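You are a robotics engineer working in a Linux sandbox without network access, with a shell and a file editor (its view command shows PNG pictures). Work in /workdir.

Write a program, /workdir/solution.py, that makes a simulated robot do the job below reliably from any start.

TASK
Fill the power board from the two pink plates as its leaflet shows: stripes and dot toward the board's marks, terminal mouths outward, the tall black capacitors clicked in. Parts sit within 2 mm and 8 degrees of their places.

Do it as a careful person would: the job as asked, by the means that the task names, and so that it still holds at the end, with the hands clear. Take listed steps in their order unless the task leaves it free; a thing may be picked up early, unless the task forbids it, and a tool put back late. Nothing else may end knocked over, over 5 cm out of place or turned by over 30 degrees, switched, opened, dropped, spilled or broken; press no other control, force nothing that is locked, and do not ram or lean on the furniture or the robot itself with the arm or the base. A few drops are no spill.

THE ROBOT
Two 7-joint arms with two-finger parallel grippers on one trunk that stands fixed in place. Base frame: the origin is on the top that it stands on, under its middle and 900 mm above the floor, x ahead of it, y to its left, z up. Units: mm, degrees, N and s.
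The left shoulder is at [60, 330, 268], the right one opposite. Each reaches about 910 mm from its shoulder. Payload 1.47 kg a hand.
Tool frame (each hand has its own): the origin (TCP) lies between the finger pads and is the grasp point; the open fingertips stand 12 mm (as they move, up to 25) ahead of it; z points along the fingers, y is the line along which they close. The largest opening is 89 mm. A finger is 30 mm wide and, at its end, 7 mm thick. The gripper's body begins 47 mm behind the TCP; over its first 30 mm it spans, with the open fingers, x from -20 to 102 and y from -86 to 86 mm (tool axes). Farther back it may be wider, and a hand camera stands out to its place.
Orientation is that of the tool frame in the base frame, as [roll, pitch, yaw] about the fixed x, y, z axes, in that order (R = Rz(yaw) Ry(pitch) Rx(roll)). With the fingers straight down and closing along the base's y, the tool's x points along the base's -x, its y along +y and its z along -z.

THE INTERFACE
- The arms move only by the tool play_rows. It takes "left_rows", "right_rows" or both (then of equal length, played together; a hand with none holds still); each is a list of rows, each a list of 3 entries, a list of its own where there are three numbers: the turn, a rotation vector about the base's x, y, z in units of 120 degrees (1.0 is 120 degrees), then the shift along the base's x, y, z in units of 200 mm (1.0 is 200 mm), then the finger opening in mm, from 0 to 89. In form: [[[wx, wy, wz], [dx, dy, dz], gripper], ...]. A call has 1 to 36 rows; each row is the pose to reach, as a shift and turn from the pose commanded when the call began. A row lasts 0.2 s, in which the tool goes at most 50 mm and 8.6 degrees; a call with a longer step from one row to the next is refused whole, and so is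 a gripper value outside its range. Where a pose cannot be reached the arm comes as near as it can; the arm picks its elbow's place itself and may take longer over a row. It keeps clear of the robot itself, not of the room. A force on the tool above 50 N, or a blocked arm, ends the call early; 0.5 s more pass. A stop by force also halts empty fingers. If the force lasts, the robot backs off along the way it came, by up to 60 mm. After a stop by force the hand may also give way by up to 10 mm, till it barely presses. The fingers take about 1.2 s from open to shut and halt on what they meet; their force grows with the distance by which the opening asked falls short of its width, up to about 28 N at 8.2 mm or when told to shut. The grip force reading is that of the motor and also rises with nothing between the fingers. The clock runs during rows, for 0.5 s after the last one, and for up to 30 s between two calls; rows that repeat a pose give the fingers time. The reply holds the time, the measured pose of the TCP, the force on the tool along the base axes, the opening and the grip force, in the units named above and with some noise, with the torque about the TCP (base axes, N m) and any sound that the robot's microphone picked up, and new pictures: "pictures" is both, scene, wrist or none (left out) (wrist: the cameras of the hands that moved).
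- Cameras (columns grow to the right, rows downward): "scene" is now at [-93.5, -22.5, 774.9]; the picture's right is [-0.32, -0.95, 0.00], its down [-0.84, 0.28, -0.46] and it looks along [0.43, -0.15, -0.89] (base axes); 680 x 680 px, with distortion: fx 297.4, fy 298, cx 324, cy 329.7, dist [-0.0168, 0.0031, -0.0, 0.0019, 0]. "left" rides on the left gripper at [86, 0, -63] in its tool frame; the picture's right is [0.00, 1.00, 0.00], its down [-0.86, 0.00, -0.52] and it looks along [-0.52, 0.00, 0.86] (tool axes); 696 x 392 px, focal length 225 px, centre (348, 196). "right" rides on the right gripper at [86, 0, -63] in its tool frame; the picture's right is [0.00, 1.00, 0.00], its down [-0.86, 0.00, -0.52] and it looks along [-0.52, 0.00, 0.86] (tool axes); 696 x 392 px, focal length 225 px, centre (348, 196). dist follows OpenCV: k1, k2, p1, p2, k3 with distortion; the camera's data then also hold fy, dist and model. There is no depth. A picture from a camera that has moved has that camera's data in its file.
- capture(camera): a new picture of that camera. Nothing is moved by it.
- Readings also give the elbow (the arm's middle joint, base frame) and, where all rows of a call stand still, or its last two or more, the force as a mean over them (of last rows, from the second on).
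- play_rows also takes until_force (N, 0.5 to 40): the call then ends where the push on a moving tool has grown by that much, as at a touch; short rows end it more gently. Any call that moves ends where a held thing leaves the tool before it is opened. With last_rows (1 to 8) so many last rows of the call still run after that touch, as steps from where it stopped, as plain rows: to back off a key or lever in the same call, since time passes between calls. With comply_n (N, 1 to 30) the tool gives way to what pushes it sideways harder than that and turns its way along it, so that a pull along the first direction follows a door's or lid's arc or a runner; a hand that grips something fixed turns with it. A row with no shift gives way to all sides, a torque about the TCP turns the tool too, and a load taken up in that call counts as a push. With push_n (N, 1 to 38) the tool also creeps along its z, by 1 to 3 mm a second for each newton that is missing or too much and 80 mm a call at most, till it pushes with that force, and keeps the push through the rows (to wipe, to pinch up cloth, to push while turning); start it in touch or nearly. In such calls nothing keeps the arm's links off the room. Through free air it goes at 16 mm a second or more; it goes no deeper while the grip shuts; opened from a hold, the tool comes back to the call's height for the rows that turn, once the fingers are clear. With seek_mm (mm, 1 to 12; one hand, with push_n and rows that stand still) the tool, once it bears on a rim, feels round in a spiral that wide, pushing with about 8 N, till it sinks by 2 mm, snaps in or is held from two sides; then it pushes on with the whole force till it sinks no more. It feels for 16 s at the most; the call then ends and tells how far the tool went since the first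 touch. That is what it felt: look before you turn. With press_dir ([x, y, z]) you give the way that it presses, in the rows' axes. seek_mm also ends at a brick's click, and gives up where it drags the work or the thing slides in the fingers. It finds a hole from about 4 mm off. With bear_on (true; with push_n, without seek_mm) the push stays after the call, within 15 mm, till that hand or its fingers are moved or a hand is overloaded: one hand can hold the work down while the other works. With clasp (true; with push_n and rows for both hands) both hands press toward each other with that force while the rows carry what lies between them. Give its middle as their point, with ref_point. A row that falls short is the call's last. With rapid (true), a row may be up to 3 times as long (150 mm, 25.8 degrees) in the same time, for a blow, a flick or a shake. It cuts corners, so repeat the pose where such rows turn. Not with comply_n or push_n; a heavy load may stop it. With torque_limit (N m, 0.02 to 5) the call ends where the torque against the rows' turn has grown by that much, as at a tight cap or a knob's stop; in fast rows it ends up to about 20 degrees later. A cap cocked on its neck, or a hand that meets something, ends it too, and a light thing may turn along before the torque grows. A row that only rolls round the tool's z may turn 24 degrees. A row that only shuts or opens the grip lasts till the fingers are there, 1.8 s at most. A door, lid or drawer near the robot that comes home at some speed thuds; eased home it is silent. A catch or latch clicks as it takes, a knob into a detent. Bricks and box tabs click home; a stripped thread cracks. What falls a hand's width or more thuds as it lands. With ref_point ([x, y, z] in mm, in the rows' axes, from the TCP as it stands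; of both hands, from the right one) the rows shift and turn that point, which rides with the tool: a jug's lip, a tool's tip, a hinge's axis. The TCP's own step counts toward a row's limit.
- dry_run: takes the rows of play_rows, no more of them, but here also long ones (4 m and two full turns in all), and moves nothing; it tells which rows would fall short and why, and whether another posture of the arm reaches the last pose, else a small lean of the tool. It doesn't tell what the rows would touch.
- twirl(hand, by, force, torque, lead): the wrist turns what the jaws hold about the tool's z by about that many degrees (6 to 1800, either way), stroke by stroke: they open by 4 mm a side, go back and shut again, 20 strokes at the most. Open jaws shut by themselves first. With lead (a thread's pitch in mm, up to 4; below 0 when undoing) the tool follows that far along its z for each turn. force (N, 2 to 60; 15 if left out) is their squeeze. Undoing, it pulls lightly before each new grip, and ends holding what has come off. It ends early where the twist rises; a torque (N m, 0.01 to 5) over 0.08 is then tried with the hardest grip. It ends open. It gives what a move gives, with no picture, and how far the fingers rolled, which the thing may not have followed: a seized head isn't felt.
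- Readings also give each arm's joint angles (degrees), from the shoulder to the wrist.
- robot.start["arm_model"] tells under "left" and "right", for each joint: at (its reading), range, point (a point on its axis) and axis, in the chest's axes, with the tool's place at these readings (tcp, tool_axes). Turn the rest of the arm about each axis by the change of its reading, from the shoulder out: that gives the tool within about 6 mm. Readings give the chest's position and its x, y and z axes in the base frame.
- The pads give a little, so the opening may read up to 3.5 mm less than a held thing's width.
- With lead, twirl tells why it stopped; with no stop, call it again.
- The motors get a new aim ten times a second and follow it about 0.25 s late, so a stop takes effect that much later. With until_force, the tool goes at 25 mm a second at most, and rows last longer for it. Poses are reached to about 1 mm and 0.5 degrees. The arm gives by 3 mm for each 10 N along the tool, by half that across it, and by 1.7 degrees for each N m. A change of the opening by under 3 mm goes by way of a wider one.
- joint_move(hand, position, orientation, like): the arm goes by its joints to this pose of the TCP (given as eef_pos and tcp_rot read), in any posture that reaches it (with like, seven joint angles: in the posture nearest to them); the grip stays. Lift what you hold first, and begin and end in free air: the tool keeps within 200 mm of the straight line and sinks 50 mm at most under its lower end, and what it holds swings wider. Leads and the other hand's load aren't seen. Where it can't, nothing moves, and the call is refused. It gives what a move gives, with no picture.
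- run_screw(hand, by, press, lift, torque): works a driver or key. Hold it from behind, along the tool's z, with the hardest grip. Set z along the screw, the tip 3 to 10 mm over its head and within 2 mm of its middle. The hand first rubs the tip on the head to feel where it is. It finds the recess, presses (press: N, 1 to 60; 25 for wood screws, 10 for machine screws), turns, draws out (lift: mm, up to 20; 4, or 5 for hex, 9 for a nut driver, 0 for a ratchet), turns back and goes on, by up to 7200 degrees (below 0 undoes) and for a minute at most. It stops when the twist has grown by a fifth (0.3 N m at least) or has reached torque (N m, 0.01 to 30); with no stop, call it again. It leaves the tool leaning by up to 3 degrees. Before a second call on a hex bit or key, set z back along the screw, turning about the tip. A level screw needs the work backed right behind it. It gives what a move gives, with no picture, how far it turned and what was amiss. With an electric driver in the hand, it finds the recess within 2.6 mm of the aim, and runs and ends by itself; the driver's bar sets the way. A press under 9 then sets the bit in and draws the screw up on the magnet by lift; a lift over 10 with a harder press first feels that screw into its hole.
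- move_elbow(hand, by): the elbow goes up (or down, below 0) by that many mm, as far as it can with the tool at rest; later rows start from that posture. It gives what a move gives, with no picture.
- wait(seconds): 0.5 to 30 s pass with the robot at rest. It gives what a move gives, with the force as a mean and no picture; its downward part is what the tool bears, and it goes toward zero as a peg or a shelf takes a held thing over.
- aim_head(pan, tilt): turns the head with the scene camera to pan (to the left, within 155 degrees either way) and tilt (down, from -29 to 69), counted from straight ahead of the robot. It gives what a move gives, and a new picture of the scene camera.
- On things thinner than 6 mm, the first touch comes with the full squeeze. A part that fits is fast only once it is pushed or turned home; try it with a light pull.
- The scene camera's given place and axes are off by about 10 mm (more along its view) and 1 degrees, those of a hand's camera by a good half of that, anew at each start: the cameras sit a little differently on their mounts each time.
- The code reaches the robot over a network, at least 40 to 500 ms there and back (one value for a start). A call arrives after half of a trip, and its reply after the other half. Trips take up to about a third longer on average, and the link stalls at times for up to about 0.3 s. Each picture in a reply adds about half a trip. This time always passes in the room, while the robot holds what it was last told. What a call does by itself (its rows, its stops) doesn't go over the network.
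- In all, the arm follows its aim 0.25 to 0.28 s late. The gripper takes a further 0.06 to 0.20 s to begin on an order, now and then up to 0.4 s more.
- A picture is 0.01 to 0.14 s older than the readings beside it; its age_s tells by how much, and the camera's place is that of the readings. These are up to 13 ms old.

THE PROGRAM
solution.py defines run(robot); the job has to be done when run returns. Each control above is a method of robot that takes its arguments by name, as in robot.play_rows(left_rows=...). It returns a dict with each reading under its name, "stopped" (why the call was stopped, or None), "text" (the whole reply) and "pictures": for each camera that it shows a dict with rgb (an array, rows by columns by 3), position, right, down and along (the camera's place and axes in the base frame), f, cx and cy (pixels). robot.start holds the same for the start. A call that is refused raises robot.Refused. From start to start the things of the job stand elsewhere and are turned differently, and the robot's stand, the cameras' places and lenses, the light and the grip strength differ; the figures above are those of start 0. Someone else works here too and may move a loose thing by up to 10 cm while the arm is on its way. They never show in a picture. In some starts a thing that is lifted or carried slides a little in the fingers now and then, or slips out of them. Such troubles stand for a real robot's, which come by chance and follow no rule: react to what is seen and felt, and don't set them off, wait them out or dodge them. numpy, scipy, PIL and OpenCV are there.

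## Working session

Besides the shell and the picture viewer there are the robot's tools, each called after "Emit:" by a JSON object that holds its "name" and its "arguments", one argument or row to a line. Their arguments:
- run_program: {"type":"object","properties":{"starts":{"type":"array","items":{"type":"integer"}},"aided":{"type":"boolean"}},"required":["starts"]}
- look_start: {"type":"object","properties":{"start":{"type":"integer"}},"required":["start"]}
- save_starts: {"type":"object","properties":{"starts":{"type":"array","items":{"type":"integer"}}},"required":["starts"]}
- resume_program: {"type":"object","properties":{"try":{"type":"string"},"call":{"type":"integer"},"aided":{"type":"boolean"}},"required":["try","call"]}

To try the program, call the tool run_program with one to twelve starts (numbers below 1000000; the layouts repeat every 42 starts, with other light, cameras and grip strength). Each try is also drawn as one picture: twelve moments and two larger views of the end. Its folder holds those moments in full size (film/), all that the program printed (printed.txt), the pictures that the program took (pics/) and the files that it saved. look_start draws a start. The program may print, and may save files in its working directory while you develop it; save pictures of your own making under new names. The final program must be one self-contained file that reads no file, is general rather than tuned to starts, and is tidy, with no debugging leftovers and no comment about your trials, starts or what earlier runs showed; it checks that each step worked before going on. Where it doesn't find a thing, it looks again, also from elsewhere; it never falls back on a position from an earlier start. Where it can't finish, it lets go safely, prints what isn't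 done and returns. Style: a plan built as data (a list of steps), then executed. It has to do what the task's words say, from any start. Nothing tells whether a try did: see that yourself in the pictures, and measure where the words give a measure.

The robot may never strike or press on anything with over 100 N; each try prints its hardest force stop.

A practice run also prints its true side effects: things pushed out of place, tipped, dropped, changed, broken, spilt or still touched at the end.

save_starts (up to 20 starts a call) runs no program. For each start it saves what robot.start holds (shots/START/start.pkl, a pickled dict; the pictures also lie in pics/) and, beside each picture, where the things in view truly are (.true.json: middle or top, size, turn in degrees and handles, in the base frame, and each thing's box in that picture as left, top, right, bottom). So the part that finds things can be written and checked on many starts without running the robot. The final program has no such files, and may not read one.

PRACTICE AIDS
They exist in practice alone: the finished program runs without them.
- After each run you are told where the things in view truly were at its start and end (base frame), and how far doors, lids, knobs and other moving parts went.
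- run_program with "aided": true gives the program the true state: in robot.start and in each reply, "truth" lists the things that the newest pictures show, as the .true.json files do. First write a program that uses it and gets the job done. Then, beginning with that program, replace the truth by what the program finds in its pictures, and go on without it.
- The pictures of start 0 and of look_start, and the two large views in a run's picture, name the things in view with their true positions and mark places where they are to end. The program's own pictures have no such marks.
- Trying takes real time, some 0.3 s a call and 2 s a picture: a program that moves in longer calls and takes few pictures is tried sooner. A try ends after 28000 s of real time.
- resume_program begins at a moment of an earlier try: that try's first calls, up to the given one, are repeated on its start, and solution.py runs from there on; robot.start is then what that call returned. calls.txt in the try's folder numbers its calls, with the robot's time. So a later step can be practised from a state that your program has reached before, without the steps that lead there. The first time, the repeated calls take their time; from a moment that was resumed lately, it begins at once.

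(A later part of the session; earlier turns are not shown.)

View /workdir/v/a.png

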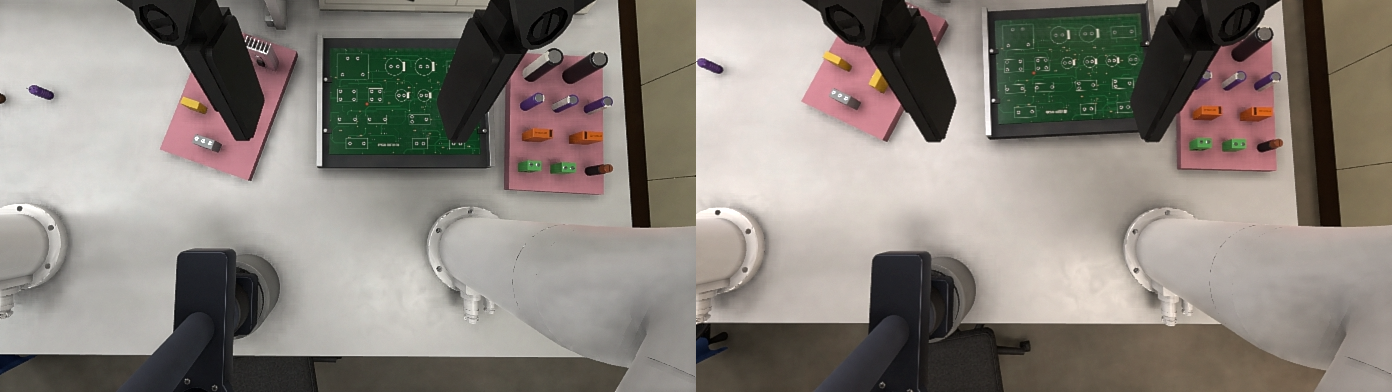

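```bash
cd /workdir; ls; wc -l src/*.py
```

```text
build.py
cal008.pkl
cams009.pkl
ctx.py
dbg.py
dev.py
exp1.py
exp2.py
exp3.py
exp4.py
exp5.py
exp6.py
exp7.py
geo.py
kin.py
layouts.py
lib0.py
lib1.py
montage.py
pics
prep011.pkl
prep011.py
runs
scn.py
seeks.py
shots
solution.py
src
src_old
start0
summ.py
t_a.py
t_b.py
t_cal.py
t_cal2.py
t_col.py
t_dims.py
t_find.py
t_ov.py
t_plan.py
v
   99 src/a_head.py
  264 src/b_kin.py
  124 src/c_view.py
  224 src/d_parts.py
   95 src/e_board.py
  101 src/f_fit.py
  154 src/f_look.py
  116 src/g_arm.py
  156 src/h_hold.py
  190 src/i_bench.py
  150 src/j_carry.py
   28 src/k_plan.py
 1701 total
```

```bash
cd /workdir; cat src/a_head.py src/b_kin.py src/c_view.py
```

```text
"""Fill the power board from the two pink plates in the order of its leaflet.

Lengths are in mm, angles in degrees, forces in N. A pose is a pair (position, rotation matrix).
"""
from collections import Counter
from copy import copy
from dataclasses import dataclass, field
from functools import cached_property, lru_cache
from heapq import heappop, heappush
from itertools import chain, islice, product

import cv2
import numpy as np
from scipy.ndimage import distance_transform_edt
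from scipy.optimize import least_squares
from scipy.spatial.transform import Rotation

X, Y, Z = np.eye(3)
BASE = np.zeros(3), np.eye(3)


class Trouble(Exception):
    """A step did not work."""


class NoWay(Trouble):
    """An arm cannot get where it should, and has not tried."""


# ---------------------------------------------------------------- geometry

def rot_z(angle):
    c, s = np.cos(np.radians(angle)), np.sin(np.radians(angle))
    return np.array([[c, -s, 0], [s, c, 0], [0, 0, 1]])


def rot_y(angle):
    c, s = np.cos(np.radians(angle)), np.sin(np.radians(angle))
    return np.array([[c, 0, s], [0, 1, 0], [-s, 0, c]])


def rot_vec(vector):
    return cv2.Rodrigues(np.radians(np.asarray(vector, float)))[0]


def turn_between(first, second):
    """The rotation vector that takes the first orientation to the second."""
    return Rotation.from_matrix(second @ first.T).as_rotvec(degrees=True)


def angle_between(first, second):
    return length(turn_between(first, second))


def wrap(angle):
    return (np.asarray(angle) + 180) % 360 - 180


def yaw_of(rotation):
    return np.degrees(np.arctan2(rotation[1, 0], rotation[0, 0]))


def compose(outer, inner):
    return outer[0] + outer[1] @ inner[0], outer[1] @ inner[1]


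def invert(pose):
    return -pose[1].T @ pose[0], pose[1].T


def shifted(pose, shift):
    return pose[0] + shift, pose[1]


def turned(pose, angle):
    return pose[0], pose[1] @ rot_z(angle)


def to_world(pose, points):
    return np.asarray(points) @ pose[1].T + pose[0]


def to_local(pose, points):
    return (np.asarray(points) - pose[0]) @ pose[1]


def flat_pose(x, y, z, yaw):
    return np.array([x, y, z], float), rot_z(yaw)


def pointing_down(heading, lean=0.0):
    """Tool orientation whose camera looks toward `heading`; lean > 0 lowers the camera's side."""
    return rot_z(heading) @ rot_y(-lean) @ np.diag([-1.0, 1.0, -1.0])


def length(vector):
    return float(np.linalg.norm(vector))


# ---------------------------------------------------------------- the arms' kinematics

SHOULDER = {"left": np.array([60.0, 330.0, 268.0]), "right": np.array([60.0, -330.0, 268.0])}
JOINT_SIGN = {"left": np.array([-1, 1, -1, 1, -1, 1, -1]), "right": np.ones(7)}
JOINT_LOW = np.array([-175, -116, -175, -3, -175, -95, -175.0])
JOINT_HIGH = np.array([175, 118, 175, 181, 175, 178, 175.0])
UPPER_ARM = np.array([52.5, 0, 293])
FOREARM = np.array([-77.5, 0, 342.5])
WRIST_TO_TCP = np.array([-76, 0, 246.7])
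# The right arm works close to its own base, which it reaches only with the wrist turned over.
WRIST_ROLL = {"left": 0.0, "right": -158.0}


def arm_frames(hand, joints):
    """Poses of the shoulder, upper arm, forearm, wrist and tool."""
    q = np.asarray(joints) * JOINT_SIGN[hand]
    shoulder = SHOULDER[hand], rot_z(q[0])
    upper = SHOULDER[hand], shoulder[1] @ rot_y(q[1]) @ rot_z(q[2])
    fore = to_world(upper, UPPER_ARM), upper[1] @ rot_y(q[3])
    wrist = to_world(fore, FOREARM), fore[1] @ rot_z(q[4]) @ rot_y(q[5])
    return shoulder, upper, fore, wrist, (to_world(wrist, WRIST_TO_TCP), wrist[1] @ rot_z(q[6] + 180))


def tool_pose(hand, joints):
    return arm_frames(hand, joints)[-1]


def solve_joints(hand, pose, last_joint):
    """All joint angles within the ranges that reach the pose with the last joint as given."""
    sign = JOINT_SIGN[hand]
    wrist = pose[1] @ rot_z(-180 - last_joint * sign[6])
    reach = wrist.T @ (pose[0] - SHOULDER[hand]) - WRIST_TO_TCP
    upper, fore = length(UPPER_ARM), length(FOREARM)
    bend = (reach @ reach - upper ** 2 - fore ** 2) / (2 * upper * fore)
    if abs(bend) > 1:
        return []
    q4 = np.degrees(np.arccos(bend) + np.arctan2(*UPPER_ARM[::2]) - np.arctan2(*FOREARM[::2]))
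    span = rot_y(-q4) @ UPPER_ARM + FOREARM
    ratio = span[2] / np.hypot(*reach[::2])
    if abs(ratio) > 1:
        return []
    found = []
    for branch in (1, -1):
        q6 = np.degrees(branch * np.arccos(ratio) - np.arctan2(*reach[::2]))
        bent = rot_y(q6) @ reach
        q5 = np.degrees(np.arctan2(span[1], span[0]) - np.arctan2(bent[1], bent[0]))
        arm = wrist @ rot_y(-q6) @ rot_z(-q5) @ rot_y(-q4)
        for side in (1, -1):
            q1, q2, q3 = np.degrees([np.arctan2(side * arm[1, 2], side * arm[0, 2]),
                                     side * np.arccos(np.clip(arm[2, 2], -1, 1)),
                                     np.arctan2(side * arm[2, 1], -side * arm[2, 0])])
            joints = wrap(np.array([q1, q2, q3, 0, q5, q6, 0]) * sign)
            joints[3], joints[6] = q4, last_joint
            if np.all(joints > JOINT_LOW + 2) and np.all(joints < JOINT_HIGH - 2):
                found.append(joints)
    return found


def strain(hand, joints):
    """How awkward a posture is: wrist rolled from how the arm likes it, elbow swung out, joints near their ends."""
    near_limit = np.maximum(0, 18 - np.minimum(joints - JOINT_LOW, JOINT_HIGH - joints))
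    return abs(joints[4] - WRIST_ROLL[hand]) / 15 + (joints[2] / 70) ** 2 + near_limit.sum() / 3


def postures(hand, pose, near=None):
    """Distinct postures for a tool pose, first those that are handy and close to the posture `near`."""
    def cost(joints):
        return strain(hand, joints) + (0 if near is None else np.abs(joints - near)[:6].max() / 50)

    found = [joints for last_joint in np.arange(-164, 165, 4.0) for joints in solve_joints(hand, pose, last_joint)
             if abs(joints[2]) < 110 and abs(joints[0]) < 150 and abs(joints[4] - WRIST_ROLL[hand]) < 150]
    distinct = []
    for joints in sorted(found, key=cost):
        if all(np.abs(joints - other).max() > 12 for other in distinct):
            distinct.append(joints)
    return distinct


def follow(hand, joints, pose):
    """The posture that a short straight move from `joints` to the pose ends in, or None."""
    twist = turn_between(tool_pose(hand, joints)[1], pose[1]) @ pose[1][:, 2]
    middle = joints[6] + twist * JOINT_SIGN[hand][6]
    near = [q for step in range(-24, 25, 3) for q in solve_joints(hand, pose, middle + step)]
    best = min(near, key=lambda q: length(q - joints), default=None)
    return best if best is not None and np.abs(best - joints).max() < 60 else None


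# ---------------------------------------------------------------- keeping clear of things

def box_points(x, y, z, spacing=14.0):
    """Points on the faces of a box given by three (low, high) ranges."""
    axes = [np.linspace(*ends, int(np.ceil((ends[1] - ends[0]) / spacing)) + 1) for ends in (x, y, z)]
    points = np.array(list(product(*axes)))
    ends = np.array([x, y, z])
    return points[np.any((points == ends[:, 0]) | (points == ends[:, 1]), axis=1)]


def fingertip_reach(opening):
    """How far the fingertips stand ahead of the TCP."""
    return float(np.interp(opening, [0, 15, 30, 45, 60, 75, 89], [24.8, 25.4, 25, 23.7, 21, 17, 12]))


def finger_boxes(opening):
    """Ranges in the tool frame that the two fingers fill, from their tips back."""
    tip, gap = fingertip_reach(opening), opening / 2
    pieces = ((0, 7, 9, 0), (0, 14, 42, 9), (0, 28, 58, 42), (0, 51, 85, 58))
    return [((-15.5, 15.5), tuple(sorted((side * (gap + inner), side * (gap + outer)))), (tip - back, tip - front))
            for inner, outer, back, front in pieces for side in (1, -1)]


HAND_BODY = np.vstack([box_points((-22, 22), (-50, 50), (-80, -47)),
                       box_points((-37, 37), (-50, 50), (-160, -110)),
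                       box_points((-59, -30), (-18, 18), (-127, -82)),
                       box_points((72, 100), (-18, 18), (-100, -55)),
                       box_points((100, 112), (-18, 18), (-100, -70))])


@lru_cache(maxsize=None)
def finger_points(opening):
    return np.vstack([box_points(*ranges, spacing=6.0 if k < 4 else 14.0)
                      for k, ranges in enumerate(finger_boxes(opening))])


def box_distance(points, ranges):
    ends = np.asarray(ranges, float)
    beyond = np.maximum(ends[:, 0] - points, points - ends[:, 1])
    return np.linalg.norm(np.maximum(beyond, 0), axis=-1) + np.minimum(beyond.max(axis=-1), 0)


def rod_distance(points, first, second, radius):
    axis = np.subtract(second, first)
    share = np.clip((points - first) @ axis / (axis @ axis), 0, 1)
    return np.linalg.norm(points - first - share[:, None] * axis, axis=-1) - radius


@dataclass
class Block:
    """A box, or the cylinder within it."""
    pose: tuple
    ranges: tuple
    round: bool = False

    def distance(self, points):
        local = to_local(self.pose, points)
        if self.round:
            local = np.stack([np.hypot(local[..., 0], local[..., 1]), 0 * local[..., 1], local[..., 2]], axis=-1)
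        return box_distance(local, self.ranges)


def gap(blocks, points):
    """The least distance from any of the blocks, for each set of points; more than 10 mm counts as 10."""
    middle = points.reshape(-1, 3).mean(axis=0)
    reach = np.linalg.norm(points - middle, axis=-1).max() + 10
    gaps = [block.distance(points).min(axis=-1) for block in blocks if block.distance(middle) < reach]
    return np.min(gaps + [np.full(points.shape[:-2], 10.0)], axis=0)


def distance_from(blocks, points):
    return np.min([block.distance(points) for block in blocks], axis=0)


def hand_points(opening, load=None):
    return np.vstack([HAND_BODY, finger_points(round(opening))] + ([] if load is None else [load]))


def link_spheres(hand, joints):
    """Middles and radii of spheres round the wrist, and last four round the forearm."""
    fore, wrist = arm_frames(hand, joints)[2:4]
    middles = np.vstack([to_world(wrist, [(0, -15, 0), (0, 35, 0), (0, -35, 0), (-76, 0, 0), (-76, 0, 60)]),
                         to_world(fore, [(0, 0, 0), (-77.5, 0, 90), (-77.5, 0, 180), (-77.5, 0, 260)])])
    return middles, np.array([52, 45, 45, 45, 40, 70, 52, 50, 50])


def arm_clearance(hand, joints, opening, load, furniture):
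    """The least distance of the hand, its load and the forearm from furniture and from the robot's own body."""
    shoulder, upper, _, _, tool = arm_frames(hand, joints)
    middles, radii = link_spheres(hand, joints)
    points = np.vstack([to_world(tool, hand_points(opening, load)), middles])
    radii = np.r_[np.zeros(len(points) - len(radii)), radii]
    rods = [(top * (1, 1, 0), top) for top in SHOULDER.values()]
    rods += [to_world(shoulder, [(0, -45, 0), (0, 45, 0)]), to_world(upper, [(0, 0, 0), (0, 0, 200)])]
    body = np.min([rod_distance(points[:-4], *rod, 64) for rod in rods], axis=0)
    return min((distance_from(furniture, points) - radii).min(), (body - radii[:-4]).min())


def link_gap(hand, joints, blocks):
    middles, radii = link_spheres(hand, joints)
    return (distance_from(blocks, middles) - radii).min()


TALLEST_THING = 60.0
BENCH_TOP = [Block(BASE, ((-300, 1000), (-1000, 1000), (-50, TALLEST_THING)))]
LEEWAY = 7.0


@dataclass
class Course:
    """An arm's moves by its joints, with the fingers' opening and its load's points, past furniture and over blocks."""
    hand: str
    opening: float
    load: np.ndarray
    furniture: list
    blocks: list

    def leeway(self, joints):
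        points = to_world(tool_pose(self.hand, joints), hand_points(self.opening, self.load))
        low = points[points[:, 2] < max(TALLEST_THING + 30, points[:, 2].min() + 1)]
        return min(gap(self.blocks, low), link_gap(self.hand, joints, self.blocks),
                   arm_clearance(self.hand, joints, self.opening, self.load, self.furniture) - 5)

    def is_free(self, start, goal):
        """Whether a direct move comes hardly nearer to anything than its ends are."""
        first, last = (self.leeway(joints) - 2.5 for joints in (start, goal))
        stretch = length(tool_pose(self.hand, goal)[0] - tool_pose(self.hand, start)[0])
        shares = np.linspace(0, 1, int(max(np.abs(goal - start).max() / 6, stretch / 14)) + 3)[1:-1]
        return all(self.leeway(start + share * (goal - start)) >= min(LEEWAY, first + 40 * share, last + 40 * (1 - share))
                   for share in sorted(shares, key=lambda share: abs(share - 0.5)))

    def by_ways(self, start, goal):
        """Postures near the direct way, higher or nearer to the bench's open middle, each with a cost."""
        heights = [tool_pose(self.hand, joints)[0][2] for joints in (start, goal)]
        for share in np.linspace(0, 1, 5):
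            joints = start + share * (goal - start)
            place, rotation = tool_pose(self.hand, joints)
            place[2] = np.interp(share, (0, 1), heights)
            outward = (place - SHOULDER[self.hand]) * (1, 1, 0)
            outward *= 300 / length(outward) - 1
            ahead = X * (290 - place[0])
            for shift, rise in product((0 * Z, ahead / 2, ahead, outward / 3, outward), (3, 15, 40, 100, 190)):
                via = follow(self.hand, joints, (place + shift + Z * rise, rotation))
                if via is not None and self.leeway(via) > LEEWAY:
                    yield via, 20 + (rise + length(shift) / 3) * (0.3 if self.load is None else 1)

    def route(self, start, goal):
        """Postures to pass on a short, low and free way from one posture to another, or None."""
        if self.is_free(start, goal):
            return [goal]
        nodes, tolls = zip((start, 0), (goal, 0), *self.by_ways(start, goal))
        queue, reached = [(0.0, 0.0, [0])], set()
        while queue and len(reached) < 40:
            _, cost, path = heappop(queue)
            last = path[-1]
            if last in reached or (last and not self.is_free(nodes[path[-2]], nodes[last])):
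                continue
            if last == 1:
                return [nodes[index] for index in path[1:]]
            reached.add(last)
            for index in set(range(len(nodes))) - reached if len(path) < 5 else ():
                more = cost + tolls[index] + length(nodes[index] - nodes[last]) / 2
                heappush(queue, (more + 0.6 * length(goal - nodes[index]), more, path + [index]))
        return None


def split_leg(hand, start, goal):
    """Cut a move by the joints into pieces in which the tool stays near a straight line."""
    places = np.array([tool_pose(hand, start + share * (goal - start))[0] for share in np.linspace(0, 1, 7)])
    stray = rod_distance(places, places[0], places[-1] + 1e-3, 0).max()
    sink = min(places[0, 2], places[-1, 2]) - places[:, 2].min()
    if stray < 90 and sink < 20 and np.abs(goal - start)[:6].max() < 120:
        return [goal]
    middle = (start + goal) / 2
    return split_leg(hand, start, middle) + split_leg(hand, middle, goal)


# ---------------------------------------------------------------- pictures

# Ranges of log(red / green), log(blue / green) and log brightness, once the plates' pink is scaled to PINK.
COLOURS = {
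    "pink": ((0.36, 0.46), (0.08, 0.16), (4.3, 5.2)),
    "black": ((0.0, 0.45), (-0.1, 0.14), (0.0, 4.22)),
    "dark": ((-0.1, 0.45), (-0.3, 0.14), (0.0, 3.75)),
    "grey": ((0.0, 0.25), (0.0, 0.09), (4.1, 5.1)),
    "white": ((-0.02, 0.26), (-0.03, 0.09), (4.6, 6.0)),
    "mirror": ((0.02, 0.35), (0.02, 0.14), (4.2, 6.0)),
    "steel": ((0.02, 0.34), (0.02, 0.14), (3.5, 6.0)),
    "blue": ((-0.4, 0.08), (0.33, 0.56), (3.6, 5.0)),
    "brown": ((0.36, 0.65), (-0.32, -0.08), (4.0, 4.85)),
    "copper": ((0.25, 0.85), (-1.05, -0.25), (3.5, 4.8)),
    "green": ((-0.52, -0.03), (-0.55, -0.25), (3.9, 5.1)),
    "orange": ((0.5, 0.82), (-0.66, -0.24), (4.0, 5.1)),
    "purple": ((0.22, 0.55), (0.28, 0.72), (3.8, 4.75)),
    "red": ((0.7, 1.2), (-0.1, 0.1), (4.3, 4.8)),
    "yellow": ((0.16, 0.42), (-1.15, -0.55), (4.1, 5.15)),
}
COLOUR_SLACK = np.array([0.06, 0.08, 0.2], np.float32)
PINK = np.array([160, 100, 115], np.float32)
CAMERA_MOUNT = np.array([86.0, 0, -63]), np.array([[0, 1, 0], [-0.8555, 0, -0.5178], [-0.5178, 0, 0.8555]]).T
CAMERA_DOUBT = np.array([6.0, 6.0, 6.0, 0.6, 0.6, 0.6, 0.7])


@dataclass
class Camera:
    """A hand's camera and its errors as learnt from the board: the mount's shift and turn, per cent of focal length."""
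    error: np.ndarray = field(default_factory=lambda: np.zeros(7))
    cast: np.ndarray = field(default_factory=lambda: np.ones(3, np.float32))
    pink: np.ndarray = field(default_factory=PINK.copy)

    def mount(self):
        return compose(CAMERA_MOUNT, (self.error[:3], rot_vec(self.error[3:6])))


class View:
    """One picture of a hand's camera and the tool pose at which it was taken."""

    def __init__(self, picture, tool, opening, camera):
        self.rgb = picture["rgb"].astype(np.float32)
        self.given_focal, self.centre = picture["f"], np.array([picture["cx"], picture["cy"]])
        self.tool, self.opening, self.camera = tool, opening, camera

    @property
    def pose(self):
        return compose(self.tool, self.camera.mount())

    @property
    def focal(self):
        return self.given_focal * (1 + self.camera.error[6] / 100)

    def project(self, points):
        local = to_local(self.pose, points)
        return local[..., :2] / np.maximum(local[..., 2:], 1.0) * self.focal + self.centre

    def rays(self, pixels):
        flat = (np.asarray(pixels, float) - self.centre) / self.focal
        return np.concatenate([flat, np.ones(flat.shape[:-1] + (1,))], axis=-1) @ self.pose[1].T

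    def on_level(self, pixels, height):
        origin, rays = self.pose[0], self.rays(pixels)
        return origin + rays * (height - origin[2]) / np.minimum(rays[..., 2:], -1e-3)

    def inside(self, pixels, margin=1):
        return np.all((pixels >= margin) & (pixels <= np.array(self.rgb.shape[1::-1]) - 1 - margin), axis=-1)

    def sample(self, pixels):
        """Colours at a 2-D array of pixel positions."""
        pixels = pixels.astype(np.float32)
        return cv2.remap(self.rgb, pixels[..., 0], pixels[..., 1], cv2.INTER_CUBIC, borderMode=cv2.BORDER_REPLICATE)

    @cached_property
    def balanced(self):
        """Red, green and blue without the camera's colour cast, which the white bench shows."""
        white = (self.rgb.max(axis=2) < 1.22 * self.rgb.min(axis=2)) & (self.rgb[..., 1] > 80)
        if white.mean() > 0.2:
            self.camera.cast = np.median(self.rgb[white] / self.rgb[white][:, 1:2], axis=0)
        return np.moveaxis(self.rgb / self.camera.cast + 1, -1, 0)

    @property
    def pinkish(self):
        red, green, blue = self.balanced
        return (red > 1.27 * green) & (red < 1.8 * green) & (blue > green) & (blue < 0.88 * red) & (red > 50)

    @property
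    def greenish(self):
        red, green, blue = self.balanced + 4
        return (green > 1.2 * red) & (green > 1.08 * blue)

    @cached_property
    def colours(self):
        """For each pixel how well it fits each of the COLOURS, and last whether the fingers leave it free."""
        pink = self.rgb[self.pinkish]
        if len(pink) > 2500:
            self.camera.pink = np.median(pink, axis=0)
        logs = np.log(self.rgb * (PINK / self.camera.pink) + 15)
        traits = np.dstack([logs[..., 0] - logs[..., 1], logs[..., 2] - logs[..., 1], logs.mean(axis=2)])
        free = np.zeros(traits.shape[:2], np.uint8)
        free[1:-1, 1:-1] = 1
        for ranges in finger_boxes(self.opening):
            corners = self.project(to_world(self.tool, list(product(*ranges))))
            cv2.fillConvexPoly(free, cv2.convexHull(np.round(corners).astype(np.int32)), 0)
        excess = [(np.maximum(low - traits, traits - high) / COLOUR_SLACK).max(axis=2)
                  for low, high in (np.float32(ranges).T for ranges in COLOURS.values())]
        return np.array([np.clip(1 - beyond, 0, 1) * free for beyond in excess] + [free], np.float32)

    def colour_at(self, points, colour):
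        """The entries of `colours` where the points show."""
        pixels = np.clip(self.project(points) + 0.5, 0, np.array(self.rgb.shape[1::-1]) - 1).astype(int)
        return self.colours[colour, pixels[..., 1], pixels[..., 0]], self.colours[-1, pixels[..., 1], pixels[..., 0]]


def grid(half_x, half_y, step):
    """A level grid of points about the origin; columns run along x, rows along y."""
    xs, ys = (np.arange(-round(half / step), round(half / step) + 1) * step for half in (half_x, half_y))
    return np.stack(np.broadcast_arrays(xs[None, :], ys[:, None], 0.0), axis=-1)


def peak_offset(before, peak, after):
    return 0.5 * (before - after) / np.minimum(before + after - 2 * peak, -1e-6)
```

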